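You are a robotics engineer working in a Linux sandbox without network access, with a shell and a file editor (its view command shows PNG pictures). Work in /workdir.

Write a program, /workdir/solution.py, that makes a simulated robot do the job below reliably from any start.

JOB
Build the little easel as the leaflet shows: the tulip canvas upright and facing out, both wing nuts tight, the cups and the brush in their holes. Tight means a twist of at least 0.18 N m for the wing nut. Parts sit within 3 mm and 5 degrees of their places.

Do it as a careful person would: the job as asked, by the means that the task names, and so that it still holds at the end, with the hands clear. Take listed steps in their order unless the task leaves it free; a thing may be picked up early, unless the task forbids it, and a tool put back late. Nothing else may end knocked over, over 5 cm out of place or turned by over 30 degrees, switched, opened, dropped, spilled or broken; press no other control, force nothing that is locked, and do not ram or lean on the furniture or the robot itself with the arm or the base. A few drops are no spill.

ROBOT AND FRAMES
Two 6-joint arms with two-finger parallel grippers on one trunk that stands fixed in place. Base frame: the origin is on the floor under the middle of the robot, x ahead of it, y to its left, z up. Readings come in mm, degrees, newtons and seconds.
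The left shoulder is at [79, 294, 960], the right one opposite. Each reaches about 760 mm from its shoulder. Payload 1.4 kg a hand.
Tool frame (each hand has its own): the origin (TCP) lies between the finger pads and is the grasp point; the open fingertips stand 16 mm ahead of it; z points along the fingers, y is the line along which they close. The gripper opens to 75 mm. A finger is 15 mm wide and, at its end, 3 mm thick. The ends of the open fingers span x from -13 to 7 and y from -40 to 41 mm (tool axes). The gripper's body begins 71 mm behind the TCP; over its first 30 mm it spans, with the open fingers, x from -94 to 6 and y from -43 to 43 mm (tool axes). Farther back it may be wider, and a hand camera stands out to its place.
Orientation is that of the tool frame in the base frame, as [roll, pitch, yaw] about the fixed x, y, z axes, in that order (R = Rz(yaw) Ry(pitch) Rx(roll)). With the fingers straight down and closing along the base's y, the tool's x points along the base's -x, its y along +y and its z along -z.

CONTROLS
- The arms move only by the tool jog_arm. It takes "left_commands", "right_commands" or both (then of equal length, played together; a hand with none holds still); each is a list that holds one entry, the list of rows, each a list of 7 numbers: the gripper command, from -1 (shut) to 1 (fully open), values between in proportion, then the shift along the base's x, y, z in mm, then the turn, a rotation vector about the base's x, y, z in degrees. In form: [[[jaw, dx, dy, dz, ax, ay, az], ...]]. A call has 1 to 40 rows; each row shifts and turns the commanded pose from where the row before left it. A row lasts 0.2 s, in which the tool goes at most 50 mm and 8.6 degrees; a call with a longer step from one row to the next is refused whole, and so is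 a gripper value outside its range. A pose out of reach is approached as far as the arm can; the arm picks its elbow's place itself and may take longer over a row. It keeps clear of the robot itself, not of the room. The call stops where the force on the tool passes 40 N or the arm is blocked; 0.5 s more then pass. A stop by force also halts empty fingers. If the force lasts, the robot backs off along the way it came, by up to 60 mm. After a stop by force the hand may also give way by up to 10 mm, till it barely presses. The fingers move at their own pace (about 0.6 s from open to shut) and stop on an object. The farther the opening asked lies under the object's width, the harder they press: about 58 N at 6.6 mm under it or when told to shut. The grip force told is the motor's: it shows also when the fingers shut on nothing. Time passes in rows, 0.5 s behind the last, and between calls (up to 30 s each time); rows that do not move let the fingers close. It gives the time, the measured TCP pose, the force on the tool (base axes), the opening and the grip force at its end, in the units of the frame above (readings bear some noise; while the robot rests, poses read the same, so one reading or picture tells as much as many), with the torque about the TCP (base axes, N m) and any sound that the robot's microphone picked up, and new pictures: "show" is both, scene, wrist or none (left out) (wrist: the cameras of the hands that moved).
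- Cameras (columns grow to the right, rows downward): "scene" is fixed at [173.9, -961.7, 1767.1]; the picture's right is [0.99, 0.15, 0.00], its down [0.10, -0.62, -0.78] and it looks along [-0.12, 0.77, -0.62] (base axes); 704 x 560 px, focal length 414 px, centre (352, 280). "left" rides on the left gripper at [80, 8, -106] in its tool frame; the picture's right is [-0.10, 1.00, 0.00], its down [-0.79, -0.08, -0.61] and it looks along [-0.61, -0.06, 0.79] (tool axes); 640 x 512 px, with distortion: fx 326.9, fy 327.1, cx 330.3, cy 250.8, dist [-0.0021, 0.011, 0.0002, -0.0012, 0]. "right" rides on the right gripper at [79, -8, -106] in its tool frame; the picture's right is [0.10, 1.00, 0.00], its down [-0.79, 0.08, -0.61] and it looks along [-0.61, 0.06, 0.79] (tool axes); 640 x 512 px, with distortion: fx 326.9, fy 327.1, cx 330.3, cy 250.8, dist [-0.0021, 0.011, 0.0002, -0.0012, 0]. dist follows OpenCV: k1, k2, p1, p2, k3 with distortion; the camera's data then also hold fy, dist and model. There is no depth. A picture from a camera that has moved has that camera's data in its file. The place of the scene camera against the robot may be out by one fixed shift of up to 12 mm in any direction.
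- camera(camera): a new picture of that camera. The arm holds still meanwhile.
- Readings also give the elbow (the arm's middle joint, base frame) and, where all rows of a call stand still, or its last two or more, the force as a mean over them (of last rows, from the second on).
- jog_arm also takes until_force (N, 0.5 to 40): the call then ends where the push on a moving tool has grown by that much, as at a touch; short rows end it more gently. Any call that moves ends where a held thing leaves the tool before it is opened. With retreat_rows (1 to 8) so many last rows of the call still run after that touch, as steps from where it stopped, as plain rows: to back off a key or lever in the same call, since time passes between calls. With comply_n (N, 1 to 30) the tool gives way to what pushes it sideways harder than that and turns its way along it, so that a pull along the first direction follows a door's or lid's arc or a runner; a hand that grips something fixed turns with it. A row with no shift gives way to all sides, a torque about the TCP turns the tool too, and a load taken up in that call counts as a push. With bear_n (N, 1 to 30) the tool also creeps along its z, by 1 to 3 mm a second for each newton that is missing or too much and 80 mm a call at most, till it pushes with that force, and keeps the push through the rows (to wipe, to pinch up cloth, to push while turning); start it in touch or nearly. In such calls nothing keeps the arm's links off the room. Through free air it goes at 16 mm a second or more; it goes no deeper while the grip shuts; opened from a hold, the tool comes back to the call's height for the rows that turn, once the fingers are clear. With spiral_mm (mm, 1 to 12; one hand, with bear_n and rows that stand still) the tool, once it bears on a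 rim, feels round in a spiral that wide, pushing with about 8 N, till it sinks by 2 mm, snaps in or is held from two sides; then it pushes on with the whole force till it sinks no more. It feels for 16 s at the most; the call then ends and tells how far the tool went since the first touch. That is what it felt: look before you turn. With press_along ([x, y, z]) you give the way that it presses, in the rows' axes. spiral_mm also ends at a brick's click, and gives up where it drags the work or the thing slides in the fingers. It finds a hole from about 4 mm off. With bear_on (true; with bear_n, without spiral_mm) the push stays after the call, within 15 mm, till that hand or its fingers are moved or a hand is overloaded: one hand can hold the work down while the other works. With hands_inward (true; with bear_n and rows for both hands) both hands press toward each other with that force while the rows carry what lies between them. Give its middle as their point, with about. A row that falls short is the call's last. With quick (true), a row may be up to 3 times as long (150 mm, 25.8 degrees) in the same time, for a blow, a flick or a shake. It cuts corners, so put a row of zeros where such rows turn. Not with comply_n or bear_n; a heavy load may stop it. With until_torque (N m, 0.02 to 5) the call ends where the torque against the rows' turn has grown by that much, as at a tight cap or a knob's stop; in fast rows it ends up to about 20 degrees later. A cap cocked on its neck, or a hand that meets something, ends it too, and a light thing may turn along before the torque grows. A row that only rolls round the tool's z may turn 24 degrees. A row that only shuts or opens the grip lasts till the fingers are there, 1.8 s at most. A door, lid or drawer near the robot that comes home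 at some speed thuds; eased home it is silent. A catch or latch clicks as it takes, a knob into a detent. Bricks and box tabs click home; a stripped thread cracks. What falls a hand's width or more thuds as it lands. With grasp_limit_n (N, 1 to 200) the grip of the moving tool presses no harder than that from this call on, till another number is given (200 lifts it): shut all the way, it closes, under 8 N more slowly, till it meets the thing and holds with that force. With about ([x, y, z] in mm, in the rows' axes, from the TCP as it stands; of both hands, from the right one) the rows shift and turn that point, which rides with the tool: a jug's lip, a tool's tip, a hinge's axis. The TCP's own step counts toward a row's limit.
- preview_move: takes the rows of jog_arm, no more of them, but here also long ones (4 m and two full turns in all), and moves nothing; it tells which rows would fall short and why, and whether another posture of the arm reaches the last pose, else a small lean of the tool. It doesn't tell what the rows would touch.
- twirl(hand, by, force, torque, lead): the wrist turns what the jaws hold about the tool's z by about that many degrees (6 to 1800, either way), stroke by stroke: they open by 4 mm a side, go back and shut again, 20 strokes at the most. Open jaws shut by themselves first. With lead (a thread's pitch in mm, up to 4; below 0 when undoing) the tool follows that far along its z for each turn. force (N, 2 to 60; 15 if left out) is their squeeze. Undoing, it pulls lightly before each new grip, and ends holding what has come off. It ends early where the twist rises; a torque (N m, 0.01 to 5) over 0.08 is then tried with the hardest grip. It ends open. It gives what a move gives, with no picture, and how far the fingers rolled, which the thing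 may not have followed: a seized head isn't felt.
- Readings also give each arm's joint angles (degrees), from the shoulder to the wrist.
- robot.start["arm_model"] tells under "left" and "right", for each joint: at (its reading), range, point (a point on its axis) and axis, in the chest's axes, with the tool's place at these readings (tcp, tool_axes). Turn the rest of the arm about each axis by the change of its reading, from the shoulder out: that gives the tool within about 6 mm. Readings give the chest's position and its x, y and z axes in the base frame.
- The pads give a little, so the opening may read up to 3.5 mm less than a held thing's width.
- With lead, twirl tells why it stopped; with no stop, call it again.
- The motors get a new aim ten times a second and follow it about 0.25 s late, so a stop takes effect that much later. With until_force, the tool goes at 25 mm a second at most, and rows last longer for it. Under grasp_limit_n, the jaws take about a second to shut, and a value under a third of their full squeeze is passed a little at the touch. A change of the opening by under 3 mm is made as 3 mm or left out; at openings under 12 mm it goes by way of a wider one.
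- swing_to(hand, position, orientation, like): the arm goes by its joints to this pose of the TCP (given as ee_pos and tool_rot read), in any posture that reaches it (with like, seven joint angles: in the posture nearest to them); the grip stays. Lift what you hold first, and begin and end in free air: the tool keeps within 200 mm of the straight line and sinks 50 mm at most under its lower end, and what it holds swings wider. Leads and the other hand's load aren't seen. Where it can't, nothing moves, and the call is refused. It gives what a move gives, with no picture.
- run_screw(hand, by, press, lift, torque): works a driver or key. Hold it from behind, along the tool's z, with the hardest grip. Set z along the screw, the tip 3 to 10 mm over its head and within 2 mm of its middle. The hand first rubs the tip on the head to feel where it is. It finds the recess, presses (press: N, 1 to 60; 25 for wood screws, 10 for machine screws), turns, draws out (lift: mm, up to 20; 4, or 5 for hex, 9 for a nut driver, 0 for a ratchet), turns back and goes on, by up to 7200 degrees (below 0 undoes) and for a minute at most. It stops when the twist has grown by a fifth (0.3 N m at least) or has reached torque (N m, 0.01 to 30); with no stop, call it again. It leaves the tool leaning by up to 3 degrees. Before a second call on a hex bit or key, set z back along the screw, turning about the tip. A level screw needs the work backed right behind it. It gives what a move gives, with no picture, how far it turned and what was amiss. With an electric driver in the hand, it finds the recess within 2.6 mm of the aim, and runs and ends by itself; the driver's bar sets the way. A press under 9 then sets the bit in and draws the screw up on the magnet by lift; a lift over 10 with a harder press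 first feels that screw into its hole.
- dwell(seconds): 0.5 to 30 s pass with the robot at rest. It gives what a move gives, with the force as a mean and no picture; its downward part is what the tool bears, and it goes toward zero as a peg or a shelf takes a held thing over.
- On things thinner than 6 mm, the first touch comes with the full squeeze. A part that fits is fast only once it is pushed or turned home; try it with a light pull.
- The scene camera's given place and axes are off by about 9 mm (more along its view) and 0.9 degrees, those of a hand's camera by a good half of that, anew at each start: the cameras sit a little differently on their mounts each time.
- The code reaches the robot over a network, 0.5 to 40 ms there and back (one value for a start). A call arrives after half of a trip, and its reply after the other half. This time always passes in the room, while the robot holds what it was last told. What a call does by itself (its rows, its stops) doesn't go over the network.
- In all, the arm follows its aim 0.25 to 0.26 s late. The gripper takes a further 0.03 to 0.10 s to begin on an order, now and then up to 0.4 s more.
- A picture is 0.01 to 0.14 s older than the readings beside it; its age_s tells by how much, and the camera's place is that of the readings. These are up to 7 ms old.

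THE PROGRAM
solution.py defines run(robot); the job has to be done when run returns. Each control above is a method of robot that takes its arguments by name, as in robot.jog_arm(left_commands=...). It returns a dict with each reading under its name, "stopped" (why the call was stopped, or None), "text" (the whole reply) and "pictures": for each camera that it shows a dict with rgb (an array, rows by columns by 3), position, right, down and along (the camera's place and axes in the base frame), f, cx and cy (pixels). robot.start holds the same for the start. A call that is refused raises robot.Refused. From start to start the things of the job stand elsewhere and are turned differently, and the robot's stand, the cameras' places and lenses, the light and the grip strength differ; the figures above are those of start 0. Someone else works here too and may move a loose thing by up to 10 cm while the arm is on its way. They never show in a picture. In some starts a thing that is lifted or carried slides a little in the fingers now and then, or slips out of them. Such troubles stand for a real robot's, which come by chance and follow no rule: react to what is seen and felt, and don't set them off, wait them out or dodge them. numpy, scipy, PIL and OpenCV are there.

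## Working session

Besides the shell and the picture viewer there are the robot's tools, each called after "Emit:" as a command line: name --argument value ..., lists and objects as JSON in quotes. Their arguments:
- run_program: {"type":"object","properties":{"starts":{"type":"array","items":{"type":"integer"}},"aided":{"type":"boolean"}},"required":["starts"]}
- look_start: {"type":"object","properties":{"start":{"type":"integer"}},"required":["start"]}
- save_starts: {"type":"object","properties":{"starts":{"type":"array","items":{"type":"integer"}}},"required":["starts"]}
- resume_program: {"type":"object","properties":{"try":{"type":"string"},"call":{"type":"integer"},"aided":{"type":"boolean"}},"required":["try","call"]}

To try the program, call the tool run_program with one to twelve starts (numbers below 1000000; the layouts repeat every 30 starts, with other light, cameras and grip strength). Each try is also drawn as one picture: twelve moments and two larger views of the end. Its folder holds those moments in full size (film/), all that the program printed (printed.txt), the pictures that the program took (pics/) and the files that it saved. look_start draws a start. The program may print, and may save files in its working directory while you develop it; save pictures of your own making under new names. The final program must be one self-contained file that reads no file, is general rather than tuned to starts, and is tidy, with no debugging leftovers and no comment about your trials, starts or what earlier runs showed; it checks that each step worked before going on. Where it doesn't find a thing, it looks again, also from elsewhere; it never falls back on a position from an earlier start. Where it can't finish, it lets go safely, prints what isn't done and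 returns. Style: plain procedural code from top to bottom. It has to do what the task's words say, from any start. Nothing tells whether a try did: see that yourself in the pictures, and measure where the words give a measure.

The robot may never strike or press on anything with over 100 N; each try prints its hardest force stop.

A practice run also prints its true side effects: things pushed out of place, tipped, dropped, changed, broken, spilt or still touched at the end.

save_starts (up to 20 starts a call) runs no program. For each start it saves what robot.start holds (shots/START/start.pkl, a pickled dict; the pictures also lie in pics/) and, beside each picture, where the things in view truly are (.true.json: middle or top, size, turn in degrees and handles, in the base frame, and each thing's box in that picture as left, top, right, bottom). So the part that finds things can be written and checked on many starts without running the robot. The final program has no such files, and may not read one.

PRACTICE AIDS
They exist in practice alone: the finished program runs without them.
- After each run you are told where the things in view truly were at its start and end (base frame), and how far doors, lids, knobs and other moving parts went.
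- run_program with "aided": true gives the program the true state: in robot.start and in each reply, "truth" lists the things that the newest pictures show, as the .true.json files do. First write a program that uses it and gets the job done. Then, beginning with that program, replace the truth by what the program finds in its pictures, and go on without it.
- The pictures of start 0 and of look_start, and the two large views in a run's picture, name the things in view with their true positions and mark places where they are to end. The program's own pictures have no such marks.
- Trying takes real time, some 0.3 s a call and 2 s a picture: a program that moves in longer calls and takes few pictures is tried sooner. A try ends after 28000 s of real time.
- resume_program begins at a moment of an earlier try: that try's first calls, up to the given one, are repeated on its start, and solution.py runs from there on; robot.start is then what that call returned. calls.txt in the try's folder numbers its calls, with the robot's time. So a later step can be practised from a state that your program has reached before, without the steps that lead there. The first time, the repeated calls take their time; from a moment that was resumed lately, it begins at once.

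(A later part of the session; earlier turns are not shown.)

```bash
cd /workdir; export OMP_NUM_THREADS=1; python tmp/sheet.py 057_start365 695 778; ls runs/057_start365 | head; cat tmp/sheet.py
```

```text
26
calls.txt
film
film.png
pics
printed.txt
solution.py
# contact sheet of a run's pictures: python tmp/sheet.py RUN first last [cols] [width]
import sys,glob,os,cv2,json,numpy as np
d='runs/'+sys.argv[1]; a,b=int(sys.argv[2]),int(sys.argv[3]); cols=int(sys.argv[4]) if len(sys.argv)>4 else 4; w=int(sys.argv[5]) if len(sys.argv)>5 else 400
fs=sorted((int(os.path.basename(f).split('_')[0]),f) for f in glob.glob(d+'/pics/*.png')); tiles=[]
for n,f in fs:
    if a<=n<=b:
        im=np.ascontiguousarray(cv2.resize(cv2.imread(f),(w,int(w*.8)),interpolation=cv2.INTER_AREA)[::-1,::-1]); p=json.load(open(f[:-3]+'json'))['position']
        cv2.putText(im,'%s %s'%(os.path.basename(f)[:-4],np.round(p).astype(int).tolist()),(3,14),0,0.45,(255,255,0),1); tiles.append(im)
print(len(tiles))
while len(tiles)%cols: tiles.append(tiles[0]*0)
cv2.imwrite('tmp/a.png',np.vstack([np.hstack(tiles[i:i+cols]) for i in range(0,len(tiles),cols)]))
```

View /workdir/tmp/a.png

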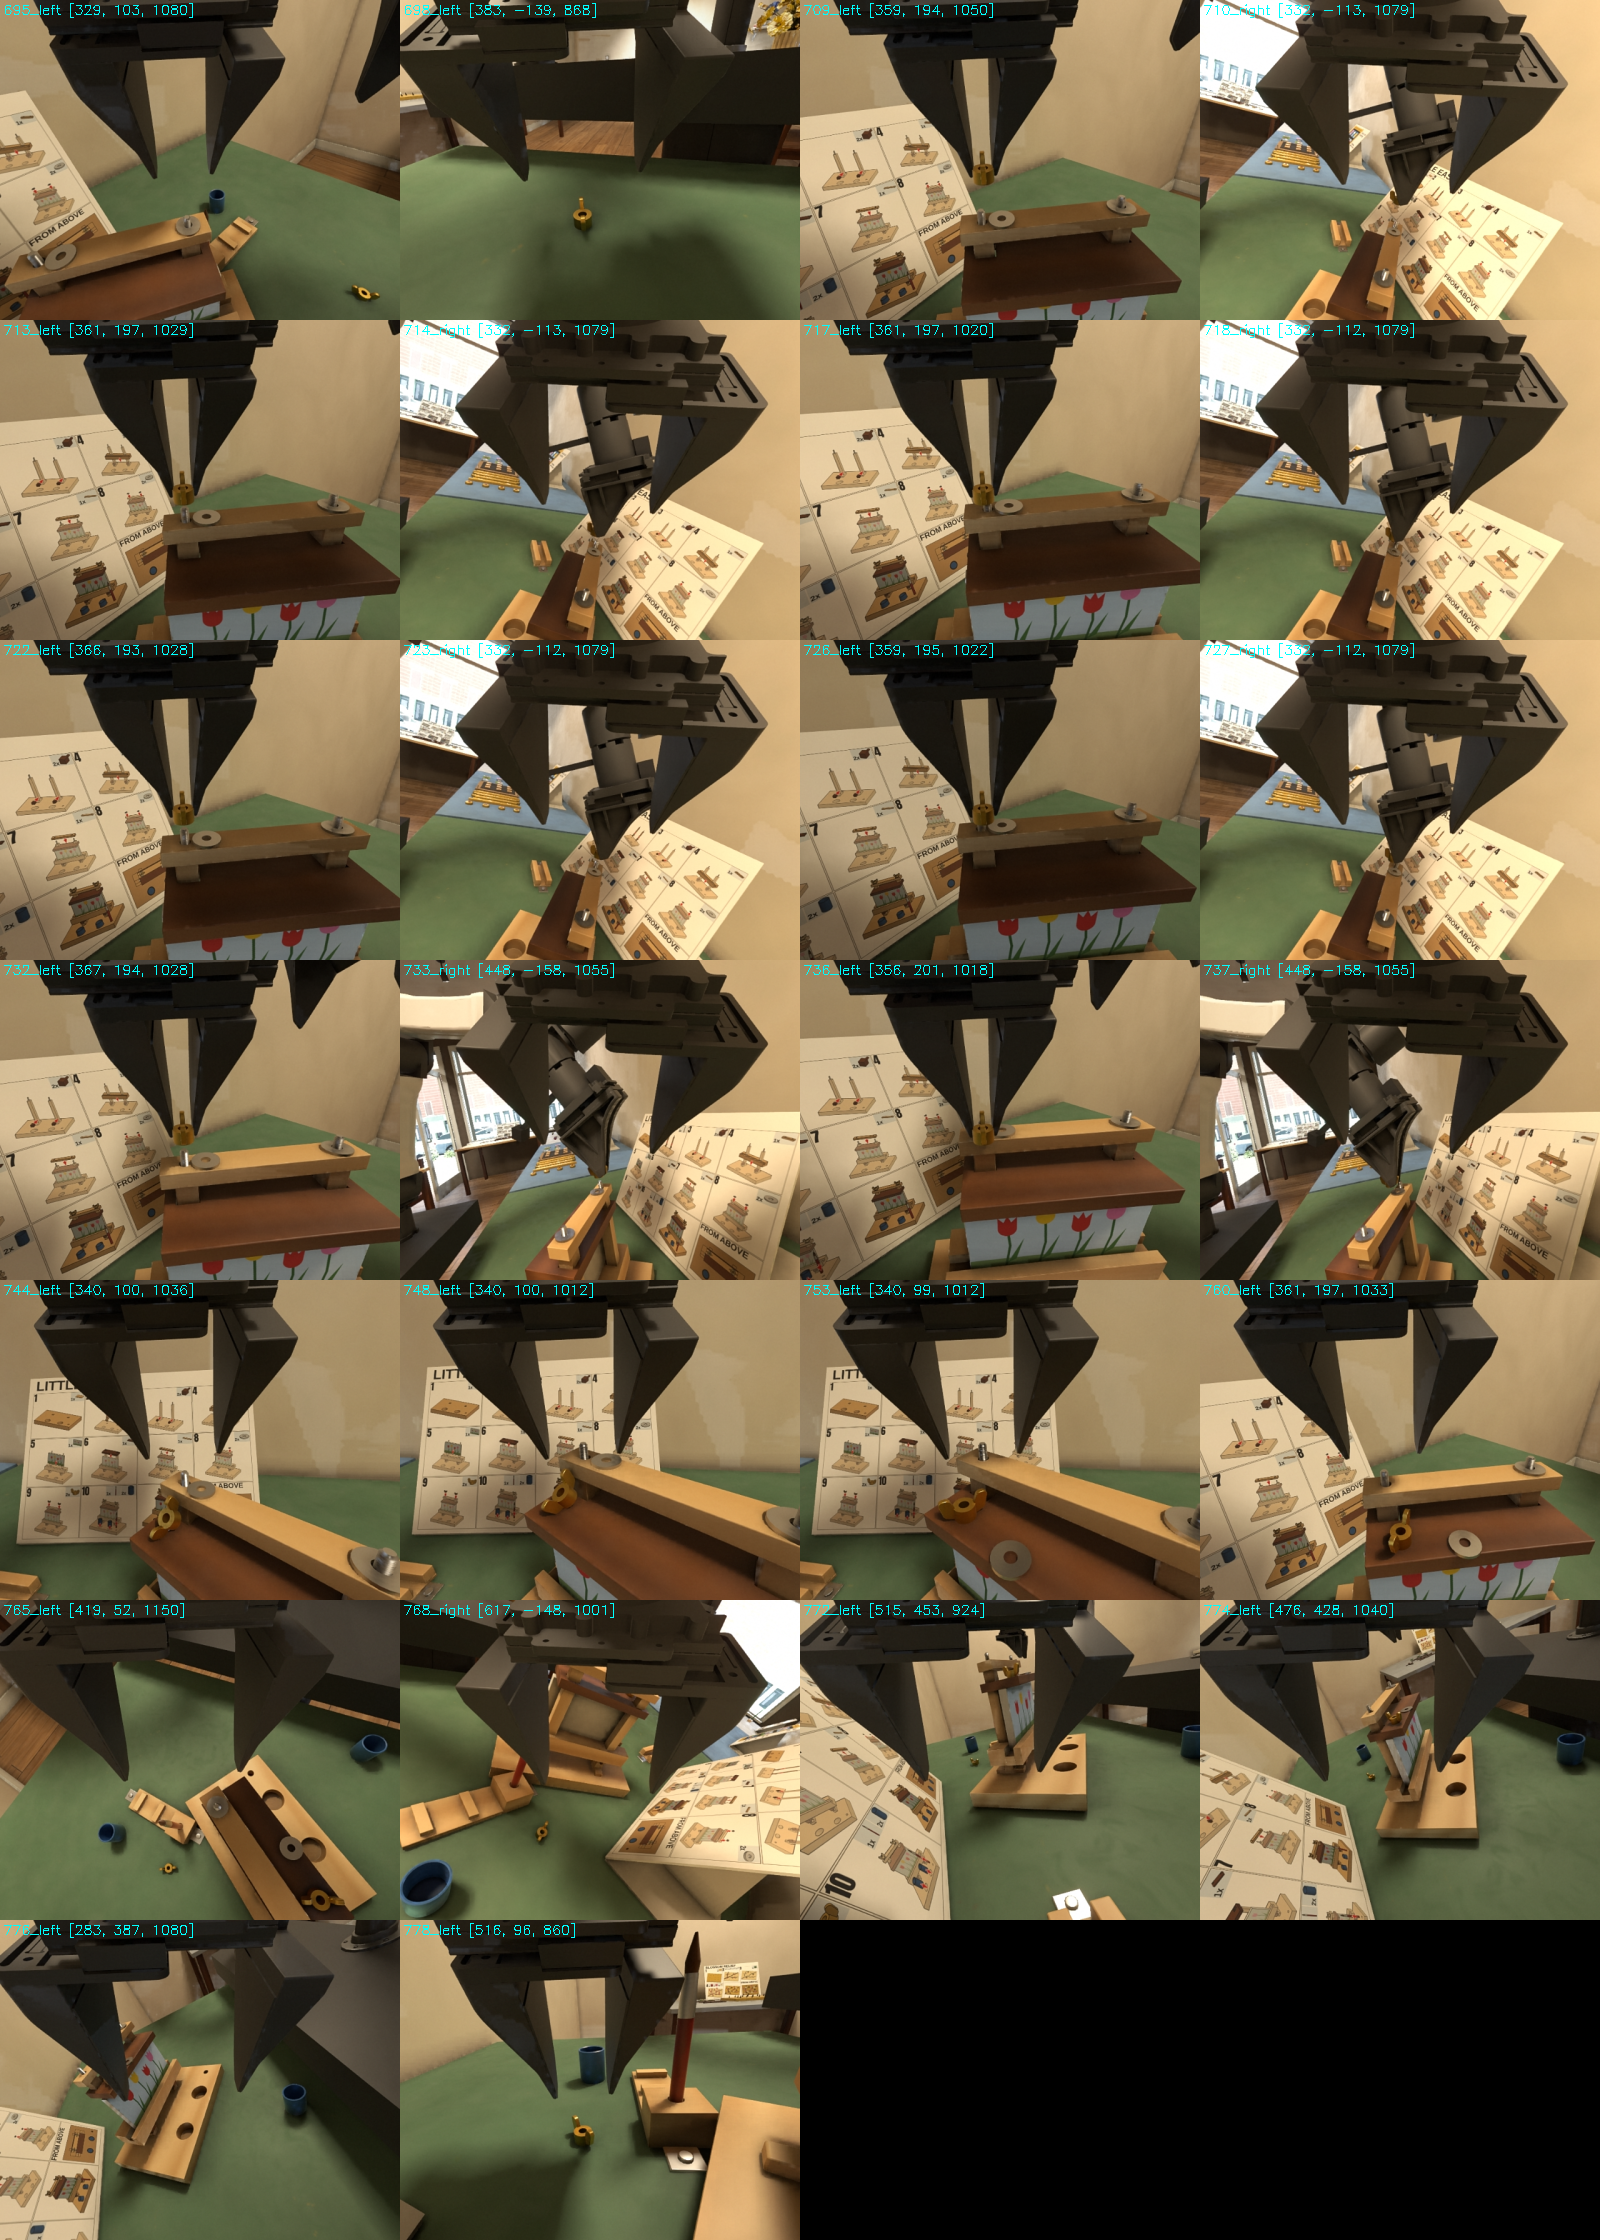

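```bash
cd /workdir; cat src/job.py
```

```text
# ---------------------------------------------------------------- sliding the base to where all steps are within reach

RIM = np.array([(x, y, -18) for x in np.linspace(-120, 120, 25) for y in np.linspace(-75, 75, 16) if abs(x) == 120 or abs(y) == 75])


def base_room(poses, thing):
    """How near the base comes to the thing in each of the poses."""
    return room(apply(poses, RIM), np.full(len(RIM), 5.0), boxes_of(thing['model'], thing['pose']))


def room_to_stay(poses, stay):
    """How near the base comes, in each of the poses, to the things that stay where they are; -1 off the table."""
    free = np.min([base_room(poses, S['things'][name]) for name in stay], 0)
    return np.where(on_table(apply(poses, RIM * [0.85, 0.8, 1]), 0).all(1), free, -1)


def step_cost(site, step):
    """How awkward the step is with the base at that site."""
    things, kind = scene_at(site, step), step['kind']
    cost = both_hands(place_costs, step, things)[0]
    poses = np.array([thing['pose'] for thing in S['things'].values() if thing['kind'] == kind])
    if kind in STORED and len(poses):
        return min((both_hands(pick_costs, kind, poses, scenery(things))[0] + cost[:, None]).min((0, 2)).max(), cost.min() + 15)
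    if kind == 'peg' and np.isfinite(cost.min()):
        beside = [scene_at(site @ shift(x, y), step) for x, y in ((6, 0), (-6, 0), (0, 6), (0, -6))]
        cost += 4 * sum(np.isinf(both_hands(pinch_costs, step, scene, 4)[0].min()) for scene in beside)
    return cost.min()


def site_cost(site):
    """How awkward the remaining steps are with the base at that site; for the second peg it may be slid once more."""
    total, steps = 0, sorted(steps_left(), key=lambda step: step['kind'] != 'peg')
    for step in steps:
        total += min(step_cost(site, step), 40 if step is last_step('peg') and step is not STEPS[S['done']] else np.inf)
        if np.isinf(total):
            break
    return total


def fixtures():
    return [name for name, thing in S['things'].items() if thing['kind'] in HOLDERS + STORED]


def choose_site():
    """Settles on the pose for the base that best weighs easy steps against a long slide."""
    W, stay = S['things']['base']['pose'], fixtures()
    x, y, yaw = np.array(list(itertools.product((385, 392, 400, 415, 430), range(-220, 221, 10), range(-110, -69, 5)))).T
    sites = np.concatenate([[W], shift(x, y, W[2, 3]) @ rz(yaw)])
    cost = norm(gap(W, sites)[:, :2]) / 60 + np.abs(gap(W, sites)[:, 5]) / 40 + (3 + S['done']) * (np.arange(len(sites)) > 0)
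    cost += ((sites[:, 0, 3] - 410) / 25) ** 2 + (sites[:, 1, 3] / 150) ** 2 + (wrap(yaw_of(sites) + 90) / 20) ** 2
    cost[1:] += np.where(room_to_stay(sites[1:], stay) > 9, 0, np.inf)
    for thing in without('base', *stay).values():
        cost += 40 - base_room(sites, thing) if 'hemmed in' in thing else 3 * (base_room(sites, thing) < 8)
    cost += sum(9 * np.exp(-norm(gap(site, sites)) / 20) for site in S['shunned'])
    tried = {}
    while np.isfinite(cost.min()) and sum(total < 68 for total in tried.values()) < 8 - len(tried) / 15:
        k = cost.argmin()
        tried[k], cost[k] = cost[k] + site_cost(sites[k]), np.inf
        cost += 1.5 * (norm(gap(sites[k], sites)) < 25)
    log('sites', *['%s %.0f: %.1f' % (sites[k][:2, 3].round(), yaw_of(sites[k]), tried[k]) for k in tried])
    for k in sorted(tried, key=tried.get)[:4]:
        tried[k] += 3 * sum(np.isinf(site_cost(sites[k] @ shift(x, y))) for x, y in ((4, 4), (-4, -4), (4, -4), (-4, 4)) if k > 0)
        if tried[k] == min(tried.values()):
            break
    if np.isinf(min(tried.values(), default=np.inf)):
        raise Trouble('there is no room to build the easel')
    S['site'] = sites[min(tried, key=tried.get)]
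    return True


def slides(start, site, count=600):
    """Ways to slide the base to the site, each turning it mostly at one place, and their lengths."""
    chance, way = np.random.default_rng(0), gap(start, site)
    paths, lengths = [], []
    for k in range(count):
        turn = way[5] - 360 * np.sign(way[5]) * (abs(way[5]) > 120 and k % 2)
        via = way[:2] * chance.uniform() + chance.normal(0, 60, 2) * chance.uniform() * (k > 1)
        first, second = np.sort(chance.uniform(-0.7, 1.7, 2).clip(0, 1))
        keys = np.array([(0, 0, 0), (*via, turn * first), (*via, turn * second), (*way[:2], turn)])
        gone = np.concatenate([[0], np.cumsum(norm(np.diff(keys, axis=0) * [1, 1, 2]) + 1e-6)])
        paths.append(nudged(start, np.column_stack([np.interp(np.linspace(0, gone[-1], 31), gone, key) for key in keys.T])))
        lengths.append(gone[-1])
    return np.array(paths), np.array(lengths)


def holds(path, things):
    """The moves, each with one grip, that take the base along the path; None if a stretch is out of reach."""
    cost, T = both_hands(pick_costs, 'base', path, scenery(things))
    cost, moves, first = cost + grip_costs('base', boxes_of(S['things']['base']['model'], np.eye(4))[1:]), [], 0
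    while first < len(path) - 1:
        worst = np.maximum.accumulate(cost[:, first:], 1)
        gain = np.arange(worst.shape[1])[:, None] * 6.0 / len(path) - worst - 50 * (np.arange(worst.shape[1]) == 0)[:, None]
        gain[:, -1] += 2
        side, count, grip = np.unravel_index(gain.argmax(), gain.shape)
        if count == 0:
            return None
        moves.append(dict(name='base', hand=list(SIDE)[side], grip=KINDS['base']['grips'][grip], T=T[side, first, grip], askew=0.0,
                          path=path[first:first + count + 1], cost=2 + worst[side, count, grip]))
        first += count
    return moves


def plan_slide(stay):
    """The path for the base, the parts that lie in its way, and the first move along it."""
    W = S['things']['base']['pose']
    paths, lengths = slides(W, S['site'])
    poses, loose = paths.reshape(-1, 4, 4), list(without('base', *stay))
    free = room_to_stay(poses, stay).reshape(len(paths), -1)
    free = (free - np.minimum(free[:, :1] - 7, 0) * np.linspace(1, 0, free.shape[1])).min(1)
    near = np.array([base_room(poses, S['things'][name]).reshape(len(paths), -1) for name in loose])
    hit = (near < np.minimum(near[:, :, :1] - 2, 10)).any(2).T
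    cost = np.where(free > 4, lengths / 100 + 20 / np.maximum(free, 1) + 3 * hit.sum(1), np.inf)
    plans = []
    for k in np.argsort(cost)[:40]:
        if np.isinf(cost[k]) or len(plans) > 3:
            break
        blockers = [name for name, touched in zip(loose, hit[k]) if touched]
        moves = holds(paths[k], without('base', *blockers))
        plans += [(cost[k] + sum(move['cost'] for move in moves), paths[k], blockers, moves)] if moves else []
    if not plans:
        S.update(shunned=S['shunned'] + [S['site']], prepared=0)
        raise Trouble('the base cannot be slid to a place within reach')
    cost, path, blockers, moves = min(plans, key=lambda plan: plan[0])
    log('slide plan', cost, path[[0, 15, -1], :2, 3].ravel(), blockers, [(move['hand'], len(move['path']), round(move['cost'], 1)) for move in moves])
    return path, blockers, moves[0]


def slide(move):
    """Grips the wall between the cup holes and slides the base along the move's path."""
    hand = move['hand']
    grasp(move)
    held = S['held']
    poses = move['path'] @ inv(held['pose'])
    poses = frame(np.linspace(1, 0, len(poses))[:, None] * gap(poses[0], tool(hand))[:3]) @ poses
    forces = 3.5 * unit(np.diff(poses[:, :3, 3], axis=0))
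    drive(hand, poses[1:], forces, PAD[:3, 3], (12, 4))
    force, lead = forces[-1], 0.0
    for _ in range(6):
        off, turn = off_by(hand, poses[-1], PAD[:3, 3]) * [1, 1, 0], gap(poses[-1], tool(hand))[5]
        log('  trailing', off, turn, force)
        if norm(off) < 2.2 and abs(turn) < 1.5:
            break
        force, lead = force - 0.13 * off, np.clip(lead - 0.7 * turn, -5, 5)
        force *= min(8 / norm(force), 1)
        drive(hand, [turned(poses[-1], PAD[:3, 3], lead * UP)] * 3, force, PAD[:3, 3], (6, 2))
    held['weight'] = 0
    relax(hand)
    pose = tool(hand) @ held['pose']
    log('slid', gap(move['path'][-1], pose))
    S['held'], S['things']['base'] = None, easel(shift(*pose[:2, 3], move['path'][0, 2, 3]) @ rz(yaw_of(pose)))
    set_grip(hand, wide('base'))
    retreat(hand)
    if not follow_base([look(hand)], 20):
        S['doubts'].add('base')
    if norm(off) > 12:
        S.update(shunned=S['shunned'] + [S['site']], prepared=0)
        raise Trouble('the base would not slide')


def carry_out(move):
    """Makes a planned move of a part from one place on the table to another."""
    log('=== MOVE', move['name'], move['hand'], move['cost'], move['askew'], move['spot'][:2, 3] if 'spot' in move else move.get('path', [None])[-1])
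    if np.isinf(move['cost']):
        thing = S['things'][move['name']]
        if base_room(S['things']['base']['pose'][None], thing) < 30:
            thing['hemmed in'] = True
            prepare_anew()
        raise Trouble('the ' + move['name'] + ' is out of reach')
    if 'motion' in move:
        return push(move)
    pick(move)
    put_down(move['hand'], move['spot'])
    if move['askew']:
        S['doubts'].add(move['name'])


def at_site():
    way = gap(S['things']['base']['pose'], S['site'])
    return norm(way[:2]) < 9 and abs(way[5]) < 4


def gets_hemmed_in(name):
    """True if the part will be harder to take, where it lies, once the easel has grown at its site or a little nearer."""
    thing = S['things'][name]
    kind, then = thing['kind'], scene_at(S['site'], last_step(thing['kind']))
    nearer = dict(then['base'], pose=frame(6 * unit(gap(S['site'], thing['pose'])[:3] * [1, 1, 0])) @ S['site'])
    now, later = ((both_hands(pick_costs, kind, thing['pose'][None], scenery(dict(then, base=base)))[0] + own_costs(kind)).min()
                  for base in (S['things']['base'], nearer))
    in_line = np.abs(apply(inv(S['site']) @ thing['pose'], thing['model']['points'])[:, 0]).min() < 220
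    return later > now + 2 or np.isinf(later) and in_line


def place_base():
    """Clears the way for the base and slides it on towards its site. True once it is there."""
    stay = fixtures()
    while not at_site():
        path, blockers, first = plan_slide(stay)
        blockers += [name for name, thing in without('base', *stay, *blockers).items()
                     if base_room(S['site'][None], thing) < 35 and gets_hemmed_in(name)]
        if not blockers:
            slide(first)
            return False
        swept = [box for pose in path[::2] for box in boxes_of(BASE, pose)]
        swept += [(T, low - 8, high + 8) for T, low, high in swept]
        for name in blockers:
            move = any_move([name], None, swept)
            if np.isfinite(move['cost']):
                carry_out(move)
                return False
        stay += blockers
    if np.isinf(site_cost(S['things']['base']['pose'])):
        S['shunned'].append(S['site'])
        return not choose_site()
    S['home'] = S['things']['base']['pose']
    return True


def tidy_up():
    """Moves one part that would be out of reach once the easel has grown. True if there is none."""
    for name in filter(gets_hemmed_in, without('base', *fixtures())):
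        move = any_move([name], None)
        if np.isfinite(move['cost']):
            carry_out(move)
            return False
    return True


def learn_site():
    """Looks at the base from several sides, so that the arms are best known where they will work."""
    S['marks'].append(S['things']['base']['pose'])
    for hand in SIDE:
        park(OTHER[hand])
        study_base(hand, 3)
    S['site'] = S['things']['base']['pose']
    return True


# ---------------------------------------------------------------- the job

def build(step):
    """Makes the next move for this step."""
    S['site'] = S['things']['base']['pose']
    names = [name for name, thing in S['things'].items() if step['kind'] in thing['kind']]
    move = any_move(names, step)
    if 'goal' not in move or np.isinf(move['cost']):
        return carry_out(move)
    log('=== FIT', move['name'], move['hand'], move['cost'])
    pick(move)
    before = S['failed']
    S['failed'] = before + [move, dict(move, T=S['site'] @ move['goal'] @ move['grip']['pose'])]
    hands = bring(step, move['goal'])
    checkpoint(goal=move['goal'], hands=hands)
    S['held']['fitting'] = True
    insert(step, move['goal'], hands)
    S['failed'] = before
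    release(step, move['goal'])


def release(step, goal):
    """Lets go of the part in the easel, before the hand relaxes if the part is loose there, and notes it as still to be checked."""
    hand = S['held']['hand']
    seat = frame(step['out'] * height_of(step, goal) * (step['kind'] in ('peg', 'nut'))) @ goal
    if step['kind'] in ('canvas', 'washer'):
        set_grip(hand, opening(hand) + 8)
    relax(hand)
    held = let_go(hand)
    S['things'][held['name']] = dict(new_thing(held['kind'], S['things']['base']['pose'] @ seat), seat=seat, by=hand)
    S['unchecked'] = held['name']
    retreat(hand)


def in_the_way(name, step):
    """The part that leaves the hands no room to press the peg home, or None."""
    near = [None] + [other for _, other in neighbours([S['things'][name]['pose'][:3, 3]], name)]
    return next((other for k, other in enumerate(near) if np.isfinite(both_hands(pinch_costs, step, without(*near[:k + 1]))[0].min())), None)


def check(step):
    """Counts the step as done if its part is seen in its place; else the part has to be sought."""
    name, before = S['unchecked'], S['things']['base']['pose']
    if S['riding']:
        S['things'][name], S['riding'] = dict(S['riding'], pose=before @ S['riding']['seat']), None
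        S['things']['base'] = easel(before)
    blocker = step['kind'] == 'peg' and in_the_way(name, step)
    if blocker:
        return carry_out(any_move([blocker], None))
    there = screw_down(name, step) if step['kind'] == 'nut' else is_there(name, step)
    log_truth(name)
    if there and step['kind'] == 'peg' and not pinch_home(name, step):
        raise Trouble('the ' + name + ' would not go home')
    if not there:
        hunt('base')
        if norm(gap(before, S['things']['base']['pose'])) > 7:
            raise Trouble('the easel has been moved')
    S['unchecked'] = None
    if not there:
        S['doubts'].add(name)
        raise Trouble('the ' + name + ' did not stay in its place')
    S['fitted'][step['kind']] = name, S['things'].pop(name)
    S.update(done=S['done'] + 1, failed=[])
    S['things']['base'] = easel(S['things']['base']['pose'])
    if any('again' in due for due in steps_left()):
        S['unchecked'], thing = S['fitted'][STEPS[S['done']]['kind']]
        S['things'][S['unchecked']] = dict(thing, pose=S['things']['base']['pose'] @ thing['seat'])


def resting_place(held):
    """Where the held part can be put down with the grip that it has: where it was taken or, failing that, on a free spot."""
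    hand, kind, boxes = held['hand'], held['kind'], scenery(S['things'])
    spots = free_spots(kind, boxes + boxes_of(built(len(STEPS)), S['site']))
    poses = np.concatenate([held['source'] @ KINDS[kind]['same'], spots])
    cost = effort(hand, shift(z=np.array([[0], [HOVER]])) @ poses @ inv(held['pose']), min(opening(hand) + 10, 75), boxes, 1.5)
    cost[len(poses) - len(spots):] += 30 if kind in STORED else 4
    return poses[cost.argmin()]


def draw_out(step):
    """Draws the held part back from its place. A peg that has gone in is let go instead, since it would take the easel along."""
    held, W = S['held'], S['things']['base']['pose']
    hand, peg = held['hand'], held['kind'] == 'peg'
    goal = min(step['goal'] @ KINDS[held['kind']]['same'], key=lambda goal: norm(gap(W @ goal, tool(hand) @ held['pose'])[3:]))
    S['goal'][hand], depth = tool(hand), step['lead'] - height_of(step, goal)
    if not (peg and depth > 4):
        glide(hand, frame(W[:3, :3] @ step['out'] * max(depth + 12, 0)) @ tool(hand), 4)
    if peg and depth > 0 and not (follow_base([look(hand)], 20) and height_of(step, goal) > step['lead'] + 2):
        release(step, goal)


def free_hands():
    """Puts down what a hand still holds and draws both hands back from the work."""
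    held = S['held']
    if held and held.pop('fitting', False):
        draw_out(STEPS[S['done']])
    if S['held'] and held['kind'] == 'base':
        S['things']['base'] = easel(tool(held['hand']) @ let_go(held['hand'])['pose'])
        S['doubts'].add('base')
    for hand in SIDE:
        if tool(hand)[2, 3] < TABLE + 230:
            S['lag'][hand] = np.zeros(6)
            retreat(hand, 30)
    if S['held']:
        held['pose'] = held['taken']
        park(OTHER[held['hand']])
        put_down(held['hand'], resting_place(held))
    S['upset'] = False


def has_strayed():
    """True if the easel has been pushed far from its site, or to where a step can't be done."""
    W = S['things']['base']['pose']
    return norm(gap(S['home'], W) * [1, 1, 0, 0, 0, 2]) > 35 or np.isinf(site_cost(W))


def prepare_anew():
    """Has the site settled again; a part that is still to be checked counts as one with the easel meanwhile."""
    S['prepared'] = 0
    if S['unchecked'] in S['things']:
        S['riding'] = S['things'].pop(S['unchecked'])
        S['things']['base'] = easel(S['things']['base']['pose'])


PREPARATIONS = (choose_site, place_base, learn_site, tidy_up)


def work_on(troubled):
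    """Does the one thing that is due next."""
    if S['upset']:
        free_hands()
    elif S['doubts']:
        hunt(min(S['doubts']))
    elif S['prepared'] > 1 and (troubled or not S['unchecked']) and has_strayed():
        prepare_anew()
    elif S['prepared'] < len(PREPARATIONS):
        S['prepared'] += PREPARATIONS[S['prepared']]()
    elif S['unchecked']:
        check(STEPS[S['done']])
    else:
        build(STEPS[S['done']])


def finish_step():
    """Works till one more step is done, and sorts out whatever goes wrong on the way."""
    done, troubles = S['done'], []
    while S['done'] == done:
        try:
            checkpoint()
            work_on(any(troubles))
            troubles.append(None)
        except Exception as trouble:
            log('TROUBLE', trouble, '' if isinstance(trouble, Trouble) else __import__('traceback').format_exc())
            S['upset'] = True
            troubles.append(Trouble(trouble))
        if len(troubles) > 70 or sum(map(bool, troubles)) > 9:
            raise next(filter(None, troubles[::-1]), Trouble('the parts keep getting in each other\'s way'))


def run(robot):
    begin(robot)
    try:
        survey()
        while S['done'] < len(STEPS):
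            finish_step()
        print('The easel is built.')
    except Trouble as trouble:
        print('Stopped because', trouble, '- still to be fitted:', ', '.join(step['kind'] for step in steps_left()))
        with contextlib.suppress(Trouble):
            free_hands()
    for hand in SIDE:
        with contextlib.suppress(Trouble):
            park(hand)
    log_end()
```

```bash
cd /workdir; export OMP_NUM_THREADS=1; python tmp/sheet.py 057_start365 590 695 5 320; sed -n 1,420p src/work.py
```

```text
25


# ---------------------------------------------------------------- going places

def load_of(hand):
    held = S['held']
    if held is None or held['hand'] != hand:
        return None
    balls = fill(held['model'])
    return np.column_stack([apply(held['pose'], balls[:, :3]), balls[:, 3]])


def travel(hand, T, width=None):
    """Takes the tool to T on a way that is free of all that is known, the slower the less room there is."""
    if hand in S['adrift']:
        anchor(hand)
    load, start, boxes = load_of(hand), angles(hand), obstacles(hand)
    path = route(hand, start, solve_arm(hand, T)[0], width or opening(hand), boxes, load)
    if path is None:
        raise Trouble('no free way for the ' + hand + ' arm')
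    q = finely([start] + path, 7)
    free = minimum_filter1d(clearance(hand, q, width or opening(hand), boxes, load), 13)
    rows = np.cumsum(1 / np.clip(free / 4, 2.5, 10)).astype(int)
    S['goal'][hand], S['lag'][hand] = T, np.zeros(6)
    aims = in_rows(hand, beyond(hand, q[np.diff(rows, append=-1) != 0]), (42, 7.5) if load is None else (30, 6))
    if len(aims) > 1:
        aims = np.concatenate([aims[:-1], between(aims[-2], aims[-1], 6)[[2, 4, 5]]])
    if not send(hand, aims, width) or hand not in S['adrift'] and norm(gap(tool(hand), T)[:3]) > 16:
        log('stopped off', gap(T, tool(hand)))
        anchor(hand)
        S['goal'][hand] = tool(hand)
        raise Trouble('the ' + hand + ' arm was stopped on its way')
    if hand in S['adrift']:
        anchor(hand)
        S['goal'][hand] = tool(hand)


def posture(hand, x, y, z, yaw, pitch):
    """A tool pose given for the left hand, mirrored for the right one."""
    return shift(x, SIDE[hand] * y, z) @ rz(SIDE[hand] * yaw) @ ry(-pitch) @ frame(R=DOWN)


def park(hand):
    T = posture(hand, 250, 480, 1000, 30, 10)
    if norm(gap(tool(hand), T)[:3]) > 30:
        travel(hand, T, 75)


def effort(hand, poses, width, boxes, least=2.0):
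    """How awkward it is to pass through poses (stations, candidates, 4, 4); infinite where it can't be done."""
    q, slack = solve_arm(hand, poses)
    slack = slack.min(0)
    cost = np.full(len(slack), np.inf)
    for some in np.array_split(np.nonzero(slack > 3)[0], len(slack) // 3000 + 1):
        if len(some):
            free, bulk = np.reshape(clearances(hand, q[:, some].reshape(-1, 6), width, boxes), (2, len(q), -1)).min(1).clip(1)
            cost[some] = np.where(free > least, 8 / (slack[some] - 1) + 5 / free + 20 / (bulk + 6) - 0.43, np.inf)
    return cost


# ---------------------------------------------------------------- looking closely

def firmness(pose, shifts, turns):
    """A prior in a model's own frame, from spreads along and about the axes that its pose is given in."""
    R = np.kron(np.eye(2), pose[:3, :3])
    return R.T @ np.diag(1 / np.square([*shifts, *turns])) @ R


def in_front(view, name):
    """The other things, as they might hide this one in the view."""
    others = [(thing['model'], inv(view['pose']) @ thing['pose']) for key, thing in S['things'].items() if key != name]
    held, other = S['held'], OTHER[view['hand']]
    if held:
        others.append((held['model'], inv(view['pose']) @ tool(held['hand']) @ held['pose']))
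    return others + [(PLATFORM, inv(view['pose'])), (bulky(round(opening(other)), other), inv(view['pose']) @ tool(other))]


def sight(view, name, reach=0, slack=4.0, rise=1.0):
    """Fits a thing that rests on the table to the view, near where it was last seen.

    The brush and the canvas may lean in their holders; they then count as standing straight where the fingers would take them.
    """
    thing, others = S['things'][name], in_front(view, name)

    def fitted(pose, tilt):
        prior = inv(view['pose']) @ pose
        start = best_shift(view, thing['model'], prior, reach, others) if reach else prior
        hold = firmness(pose, (slack, slack, rise), (tilt, tilt, slack))
        result = fit(view, thing['model'], start, hold, others, (6, 4, 2.5, 1.5, 1, 0.8) if reach else (2.5, 1.5, 1, 0.8), prior)
        return dict(result, pose=view['pose'] @ result['C'])

    result = fitted(thing['pose'], 0.3)
    if result['support'] < 0.75 and thing['kind'] in LEANS and thing['pose'][2, 2] > 0.9:
        best = max((fitted(thing['pose'] @ shift(z=z) @ frame(R=rot(lean)) @ shift(z=-z), 2) for lean in LEANS[name] for z in (0, 70)),
                   key=lambda r: r['support'])
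        if best['support'] > max(result['support'] + 0.12, 0.7):
            result = dict(best, pose=frame(apply(best['pose'], 70 * UP) - 70 * UP) @ rz(yaw_of(best['pose'])))
    log_fit(view, name, thing['model'], result, others, gap(thing['pose'], result['pose']))
    return result


LEANS = {'brush': apply(rz(np.arange(0, 360, 60)), (4.5, 0, 0)), 'canvas': np.outer((-10, -5, 5, 10), (1, 0, 0))}


def lookouts(hand, point, distance, boxes, count=500):
    """Tool poses, in free air and within reach, from which the hand's camera sees the point."""
    chance = S['chance']
    heading = np.degrees(np.arctan2(point[1] - 300 * SIDE[hand], point[0] - 60))
    turn = rz(heading + chance.uniform(-110, 110, count)) @ ry(chance.uniform(-60, 20, count)) @ rx(chance.uniform(-30, 30, count))
    poses = frame(point) @ turn @ frame(R=DOWN) @ shift(0.37 * distance - 80, 0, 106 - 0.93 * distance)
    return poses[np.isfinite(effort(hand, poses[None], 75, boxes, 25)) & (poses[:, 2, 3] > TABLE + 80)]


def look_at(hand, name, distance):
    """A view of the thing from where most of it is in sight: from that distance, or from farther if that shows much more."""
    thing, boxes = S['things'][name], obstacles(hand)
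    point = thing['pose'][:3, 3]
    poses = np.concatenate([lookouts(hand, point, distance + more, boxes, 1500)[:10] for more in (0, 40, 80, 120)])
    views = [dict(S['blank'][hand], pose=T @ S['mount'][hand]) for T in poses]
    shown = [len(contour(view, thing['model'], inv(view['pose']) @ thing['pose'], in_front(view, name))[0])
             / norm(view['pose'][:3, 3] - point) for view in views]
    if shown:
        travel(hand, poses[np.argmax(shown)], 75)
    return look(hand)


def study_base(hand, count):
    """Looks at the base from postures unlike those before, which teaches the arm's errors."""
    for _ in range(count):
        poses = lookouts(hand, S['things']['base']['pose'][:3, 3], 250, obstacles(hand))
        if len(poses) == 0:
            return
        before = np.array([np.zeros(6)] + [s['q'] for s in S['sights'] if s['hand'] == hand])
        travel(hand, poses[norm(solve_arm(hand, poses)[0][:, None] - before).min(1).argmax()], 75)
        view = look(hand)
        result = fit(view, BASE, best_shift(view, BASE, inv(view['pose']) @ S['marks'][-1], 25), [15, 15, 15, 4, 4, 4],
                     in_front(view, 'base'), (6, 4, 2.5, 1.5, 1, 0.8))
        log_fit(view, 'study', BASE, result, (), gap(S['marks'][-1], view['pose'] @ result['C']))
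        if result['support'] > 0.75 and result['count'] > 100:
            note_sight(view, result, len(S['marks']) - 1)
            calibrate()
            S['things']['base']['pose'] = S['marks'][-1]
        elif result['support'] < 0.5 and result['count'] > 100:
            S['doubts'].add('base')
            raise Trouble('the base is not where it was')


# ---------------------------------------------------------------- choosing a grip

def grip_poses(kind):
    return np.array([grip['pose'] for grip in KINDS[kind]['grips']])


def wide(kind, askew=0.0):
    """The opening with which the fingers come down on a part, when turned askew to it by so many degrees."""
    a, width = np.radians(abs(askew)), KINDS[kind]['grips'][0]['width']
    return width + 16 + 150 * a if kind == 'canvas' else (width + 24 * np.sin(a)) / np.cos(a) + 16 - 8 * (a > 0)


def way_up(kind, T, askew):
    """The shift from the grip to where the tool hovers; it slants for a canvas tilted in its slot, and by the robot's platform."""
    across = T[..., :3, 1]
    if kind == 'canvas' and askew:
        return 30 * unit(UP - across * across[..., 2:])
    away = ([1, 0, 0] - across * across[..., :1]) * [1, 1, 0]
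    return HOVER * unit(UP + away * np.clip((215 - T[..., 0, 3:]) / 50, 0, 1))


def both_hands(function, *arguments):
    return [np.array(part) for part in zip(*[function(hand, *arguments) for hand in SIDE])]


def distrust(hand, T):
    """The extra cost of tool poses like those that have failed in this step."""
    return sum(3 * np.exp(-norm((T - move['T']) * [3, 3, 3, 0.02]).sum(-1)) for move in S['failed'] if move['hand'] == hand)


def pick_costs(hand, kind, poses, boxes, askew=0.0):
    """For each pose of a part and each grip: the least cost of taking it so, and the tool's pose for that.

    A part that is gripped askew turns into line as the fingers shut: the canvas tilts in its slot, all else turns on the table.
    """
    G, same = grip_poses(kind), KINDS[kind]['same']
    T = poses[:, None, None] @ same[:, None] @ G
    pivots = frame(apply(T, PAD[:3, 3])) if kind != 'canvas' else poses[:, None, None] @ shift(z=6.5) @ ry(90)
    T = pivots @ rz(askew) @ inv(pivots) @ T
    cost = np.full(T.shape[:3], np.inf)
    some = (T[..., 2, 2] < -0.3) & (np.abs(T[..., 2, 1]) < 0.22) & (wide(kind, askew) <= 75)
    lifts = frame(np.array([0, 0.45, 1])[:, None, None] * way_up(kind, T[some], askew))
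    cost[some] = effort(hand, lifts @ T[some], wide(kind, askew), boxes)
    if kind == 'washer':
        cost[some] += effort(hand, T[some][None], 20, boxes, 1.5) / 2 + 10 * (apply(T[some], (0, 0, 16))[:, 2] < TABLE + 1.5)
    cost += distrust(hand, T)
    best = cost.argmin(1)
    index = np.arange(len(poses))[:, None], best, np.arange(len(G))
    return cost[index], T[index]


def place_costs(hand, step, things):
    """For each grip: the least cost of putting the part in its place with it, and the part's goal in the base for that."""
    kind = step['kind']
    G, width = grip_poses(kind), KINDS[kind]['grips'][0]['width']
    goals = step['goal'] @ (spins(rz, 15) if kind == 'nut' else KINDS[kind]['same'])
    stations = [frame(step['out'] * height) for height in np.linspace(5 * (kind in ('washer', 'nut')), step['lead'], 4)]
    stations += [frame(step['hover'])]
    T = (things['base']['pose'] @ np.array(stations))[:, None, None] @ goals[:, None] @ G
    boxes = scenery(things) + [(np.eye(4), np.array(ROBOT[0][0]) - 15, np.array(ROBOT[0][1]) + 15)]
    cost = effort(hand, T.reshape(len(stations), -1, 4, 4), min(width + 8, 75), boxes, 1.2).reshape(T.shape[1:3]) + distrust(hand, T[0])
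    after = both_hands(pinch_costs if kind == 'peg' else wrench_costs, step, things, 3)[0].min() / 2 if kind in ('peg', 'nut') else 0
    return cost.min(0) + own_costs(kind) + after, goals[cost.argmin(0)]


def grip_costs(kind, boxes):
    """The grips' own costs; infinite for those in which the hand would meet these boxes of the part."""
    balls = np.vstack([hand_balls(round(wide(kind))), [87, 0, -115, 24]])
    free = room(apply(grip_poses(kind), balls[:, :3]), balls[:, 3], boxes)
    return np.array([grip['cost'] for grip in KINDS[kind]['grips']]) + np.where(free > 2, 0, np.inf)


@functools.lru_cache(20)
def own_costs(kind):
    return grip_costs(kind, boxes_of(KINDS[kind]['model'], np.eye(4)))


@functools.lru_cache(20)
def built(count):
    """The easel after so many steps, less a part that is then to be checked again."""
    steps = [step for k, step in enumerate(STEPS[:count]) if not any(later['goal'] is step['goal'] for later in STEPS[k + 1:count + 1])]
    return joined((BASE, np.eye(4)), *[(KINDS[step['kind']]['model'], step['goal']) for step in steps])


def steps_left():
    return [step for k, step in enumerate(STEPS[S['done']:]) if k == 0 or 'again' not in step]


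def easel(pose):
    """The base with all that has been fitted to it; it is recognised by its own edges alone."""
    return {'kind': 'base', 'model': dict(BASE, solids=built(S['done'] + bool(S['riding']))['solids']), 'pose': pose}


def scene_at(site, step):
    """The easel at the site as it will be before the step, with all that will still be in its holder then."""
    count = [other is step for other in STEPS].index(True)
    gone = [other['kind'] for other in STEPS[:count + 1]]
    things = {name: thing for name, thing in S['things'].items() if thing['kind'] in HOLDERS + STORED and thing['kind'] not in gone}
    return dict(things, base={'model': built(count), 'pose': site})


def last_step(kind):
    return [step for step in STEPS if step['kind'] in kind][-1]


def free_spots(kind, boxes, count=160):
    """Poses in which such a part could rest on the table with room about it."""
    model = KINDS[kind]['model']
    balls, chance = fill(model, 30), np.random.default_rng(S['done'] + len(S['failed']))
    x, y, yaw = chance.uniform([240, -560, 0], [520, 560, 360], (4000, 3)).T
    poses = shift(x, y, TABLE) @ rz(yaw) @ centred(model, KINDS[kind]['rest'])
    centres = apply(poses, balls[:, :3])
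    free = room(centres, balls[:, 3], boxes, 35) * on_table(centres, 35).all(1)
    order = np.argsort(-free, kind='stable')[:count]
    return poses[order[free[order] > 5]]


def next_move(name, step, things, keep_off=()):
    """The cheapest next move of the part among these things: into the easel, or to a spot from which it gets there.

    Without a step the part is only put by for later, clear of the boxes keep_off.
    """
    kind, pose, boxes = S['things'][name]['kind'], S['things'][name]['pose'][None], scenery(things)

    def move(cost, T, askew=0.0, **target):
        side, grip = np.unravel_index(cost.argmin(), cost.shape)
        return dict(name=name, cost=cost.min(), hand=list(SIDE)[side], grip=KINDS[kind]['grips'][grip], T=T[side, 0, grip], askew=askew,
                    **{key: value[side, grip] for key, value in target.items()})

    take, T = both_hands(pick_costs, kind, pose, boxes)
    finish, goals, tipped = take[:, 0] + np.inf, T[:, 0], kind == 'tipped cup'
    if not tipped:
        finish, goals = both_hands(place_costs, step or last_step(kind), things if step else scene_at(S['site'], last_step(kind)))
    moves = [move(take[:, 0] + finish + (0 if step else np.inf), T, goal=goals)]
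    if moves[0]['cost'] < 5 or np.isinf(finish).all() and not tipped:
        return moves[0]
    later = boxes + boxes_of(built(len(STEPS)), S['site'])
    pegs_due = any(other['kind'] == 'peg' for other in steps_left())
    taken = later + list(keep_off) + [(inv(S['site']), *box) for box in ELBOW_ROOM[:1 + pegs_due]]
    spots = np.concatenate([free_spots(way, taken) for way in [kind, 'cup'][:1 + tipped]])
    if len(spots) == 0:
        return moves[0]
    at_spot, tools = both_hands(pick_costs, kind, spots, later)
    for _ in range(3):
        to_go = np.where(tipped & (spots[:, 2, 2] > 0.9), 0, (at_spot + finish[:, None]).min((0, 2)))
        onward = at_spot + own_costs(kind) + to_go[:, None] + (8 if kind in STORED else 3)
        finish = np.minimum(finish, onward.min(1))
    spot = np.take_along_axis(tools, onward.argmin(1)[:, None, :, None, None], 1)[:, 0] @ inv(grip_poses(kind))
    moves.append(move(take[:, 0] + onward.min(1), T, spot=spot))
    for askew in np.outer(KINDS[kind].get('askew', (8, 16, 25, 35)), (1, -1)).ravel():
        if min(m['cost'] for m in moves) > 9 + abs(askew) / 8 + 5 * (kind in STORED):
            take, T = both_hands(pick_costs, kind, pose, boxes, askew)
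            extra = abs(askew) / 2 if kind == 'canvas' else 2 + abs(askew) / 8
            moves.append(move(take[:, 0] + onward.min(1) + extra, T, askew, spot=spot))
    return min(moves, key=lambda m: m['cost'])


def neighbours(points, *but):
    """The parts that can be put aside, each after its distance from the points, the nearest first."""
    return sorted((norm(apply(thing['pose'], thing['model']['points'])[:, None] - points).min(), name)
                  for name, thing in without(*but).items() if thing['kind'] not in ('base', 'washer', 'brush') + HOLDERS)


def plan_move(name, step, keep_off=(), waiting=()):
    """The part's next move or, if other parts are in its way, the next move of one of these."""
    move, things = next_move(name, step, without(name), keep_off), S['things']
    if move['cost'] < 20 or len(waiting) > 1:
        return move
    near = [things[name]['pose'][:3, 3]] + [apply(S['site'], spot) for spot in ((0, -110, 0), (-170, 30, 0), (170, 30, 0)) if step]
    blockers = [other for _, other in neighbours(near, name, *waiting)[:6]]
    easier = next_move(name, step, without(name, *blockers), keep_off)
    if not easier['cost'] + 12 < move['cost']:
        return move
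    for other in blockers[::-1]:
        fewer = [blocker for blocker in blockers if blocker != other]
        trial = next_move(name, step, without(name, *fewer), keep_off) if fewer else move
        if trial['cost'] < easier['cost'] + 8:
            blockers, easier = fewer, trial
    keep_off = list(keep_off) + arm_boxes(easier['hand'], solve_arm(easier['hand'], easier['T'])[0])
    firsts = [plan_move(other, None, keep_off, (*waiting, name)) for other in blockers]
    moves = [dict(first, cost=first['cost'] + easier['cost'] + 8 * (len(blockers) - 1)) for first in firsts]
    return min(moves + [move], key=lambda option: option['cost'])


def fingers_behind(hand, point, ahead, top, boxes, count):
    """Poses in which the shut fingers, just over the table, would first touch a part up to that high at the point.

    Gives them with the way up from there and the height of the touch. Where room is scarce, more are drawn round the roomiest.
    """
    balls, heading = hand_balls(0), np.degrees(np.arctan2(point[1] - 300 * SIDE[hand], point[0] - 60))
    leans = S['chance'].uniform([-140, -64, -62, 5], [140, 40, 62, top + 5], (count, 4))
    for spread in (5, 3, 2, 0):
        turns = rz(heading + leans[:, 0]) @ ry(leans[:, 1]) @ rx(leans[:, 2]) @ frame(R=DOWN)
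        at = apply(turns, balls[:, :3])
        height = at[..., 2] - (at[..., 2] - balls[:, 3]).min(1, keepdims=True) + 1.5
        first = np.arange(len(at)), np.where(height < leans[:, 3:], at @ ahead + balls[:, 3], -np.inf).argmax(1)
        T = frame(point * [1, 1, 0] + (TABLE + height[first])[:, None] * UP - at[first] - balls[first[1], 3:] * ahead) @ turns
        up = 12 * UP - 20 * T[:, :3, 2]
        q, slack = solve_arm(hand, frame([up, 0 * up]) @ T)
        slack -= 360 * (balls[(height - balls[:, 3]).argmin(1), 3] > 3)
        some = np.argsort(-slack.min(0))[:max((slack.min(0) > 0).sum(), 1)]
        ease = np.minimum(slack[:, some], clearance(hand, q[:, some].reshape(-1, 6), 0, boxes).reshape(2, -1)).min(0)
        if (ease > 5).sum() > 8 or ease.max() < -4 * spread:
            break
        leans = np.tile(leans[some[np.argsort(-ease)[:10]]], (25, 1))
        leans[10:, :3] += S['chance'].normal(0, spread, leans[10:, :3].shape)
    some = some[ease > 2]
    return T[some], up[some], height[first][some]


def pushes(kind, pose, boxes, tries):
    """The pushes that a part can be given, square to a side: at the middle they shift it, near one end they turn it about the other."""
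    model, found = KINDS[kind]['model'], []
    middle, own = apply(pose, KINDS[kind]['middle']) * [1, 1, 0] + (TABLE + 4) * UP, boxes_of(model, pose)
    balls, size, core = fill(model, 12), np.ptp(bounds(model)), [(T, low + 1.5, high - 1.5) for T, low, high in own]
    centres, gone = apply(pose, balls[:, :3]), np.arange(0, min(1.3 * size + 10, 110), 18)
    for turn, end in itertools.product(range(0, 360, 90 if size > 60 else 30), (0, -1, 1)):
        ahead, across = rz(yaw_of(pose @ inv(KINDS[kind]['rest'])) + turn)[:3, :2].T
        length = np.ptp(centres @ across)
        if end and length < 60:
            continue
        ray = middle + 0.3 * end * length * across - np.arange(150.0)[:, None] * ahead
        start = ray[np.nonzero(room(ray[:, None], np.zeros(1), own) < 6)[0].max()]
        pivot = middle - (0.45 * end * length or 1e5) * across
        motions = frame(pivot) @ rz(-np.degrees(gone / ((start - pivot) @ across))) @ frame(-pivot)
        free = room(apply(motions, centres), balls[:, 3], boxes)
        count = np.cumprod((free > np.minimum(free[0] - 1 + gone / 6, 5)) & on_table(apply(motions, centres), -20).all(1)).sum()
        path = apply(motions, start) - start + 6 * ahead
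        far = norm(np.abs(apply(motions, middle)[:, :2]) - [60, 300]).clip(480)
        toil = 3 + gone / 60 + (far - far[0]).clip(0) / 3
        for hand in list(SIDE) * int(count > 1):
            T, up, height = fingers_behind(hand, start, ahead, centres[:, 2].max() + 5 - TABLE, boxes + core, tries)
            if len(T) == 0:
                continue
            cost = effort(hand, frame([up, 0 * up]) @ T, 0, boxes, 4) + height / 8
            cost += effort(hand, frame([up, up / 2, 0 * up]) @ T, 0, own, 2.5) / 4
            some, worst = np.argsort(cost)[:40], 0
            for k in range(1, count):
                worst = np.maximum(worst, effort(hand, (frame(path[k]) @ T[some])[None], 0, boxes, 4))
                best = (cost[some] + worst).argmin()
                found.append(dict(cost=cost[some[best]] + worst[best] + toil[k], hand=hand, T=T[some[best]], askew=0.0,
                                  up=up[some[best]], path=path[:k + 1], motion=motions[k], pose=motions[k] @ pose))
    return [push for push in found if np.isfinite(push['cost'])]


def plan_push(name):
    """The first of up to three pushes that bring a part to where it can be gripped, or None."""
    kind, boxes = S['things'][name]['kind'], scenery(without(name))
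    plans = [dict(name=name, pose=S['things'][name]['pose'], cost=0)]
    for _ in range(3):
        plans = [{**push, **plan, 'pose': push['pose'], 'cost': plan['cost'] + push['cost']}
                 for plan in plans for push in pushes(kind, plan['pose'], boxes, max(14000 // len(plans) ** 2, 500))]
        if not plans:
            break
        poses = np.array([plan['pose'] for plan in plans])
        cost = np.min([(both_hands(pick_costs, kind, poses, boxes, askew)[0] + own_costs(kind)).min((0, 2)) + abs(askew) / 5
                       for askew in (0, -16, 16)], 0) * 2 + [plan['cost'] for plan in plans]
        if np.isfinite(cost.min()):
            return plans[cost.argmin()]
        plans = [plans[k] for k in np.random.default_rng(0).permutation(len(plans))[:20]]
    return None


def make_room(name, keep_off):
    """The move of a neighbour that leaves no room for a push, or None."""
    points = apply(S['things'][name]['pose'], S['things'][name]['model']['points'])
    keep_off = list(keep_off) + [(np.eye(4), points.min(0) - 130, points.max(0) + 130)]
    moves = (next_move(other, None, without(other), keep_off) for distance, other in neighbours(points, name) if distance < 130)
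    return next((move for move in moves if np.isfinite(move['cost'])), None)


def any_move(names, step, keep_off=()):
    """The cheapest next move of one of these parts; failing that, a push for a part that is hard to grip where it lies."""
```

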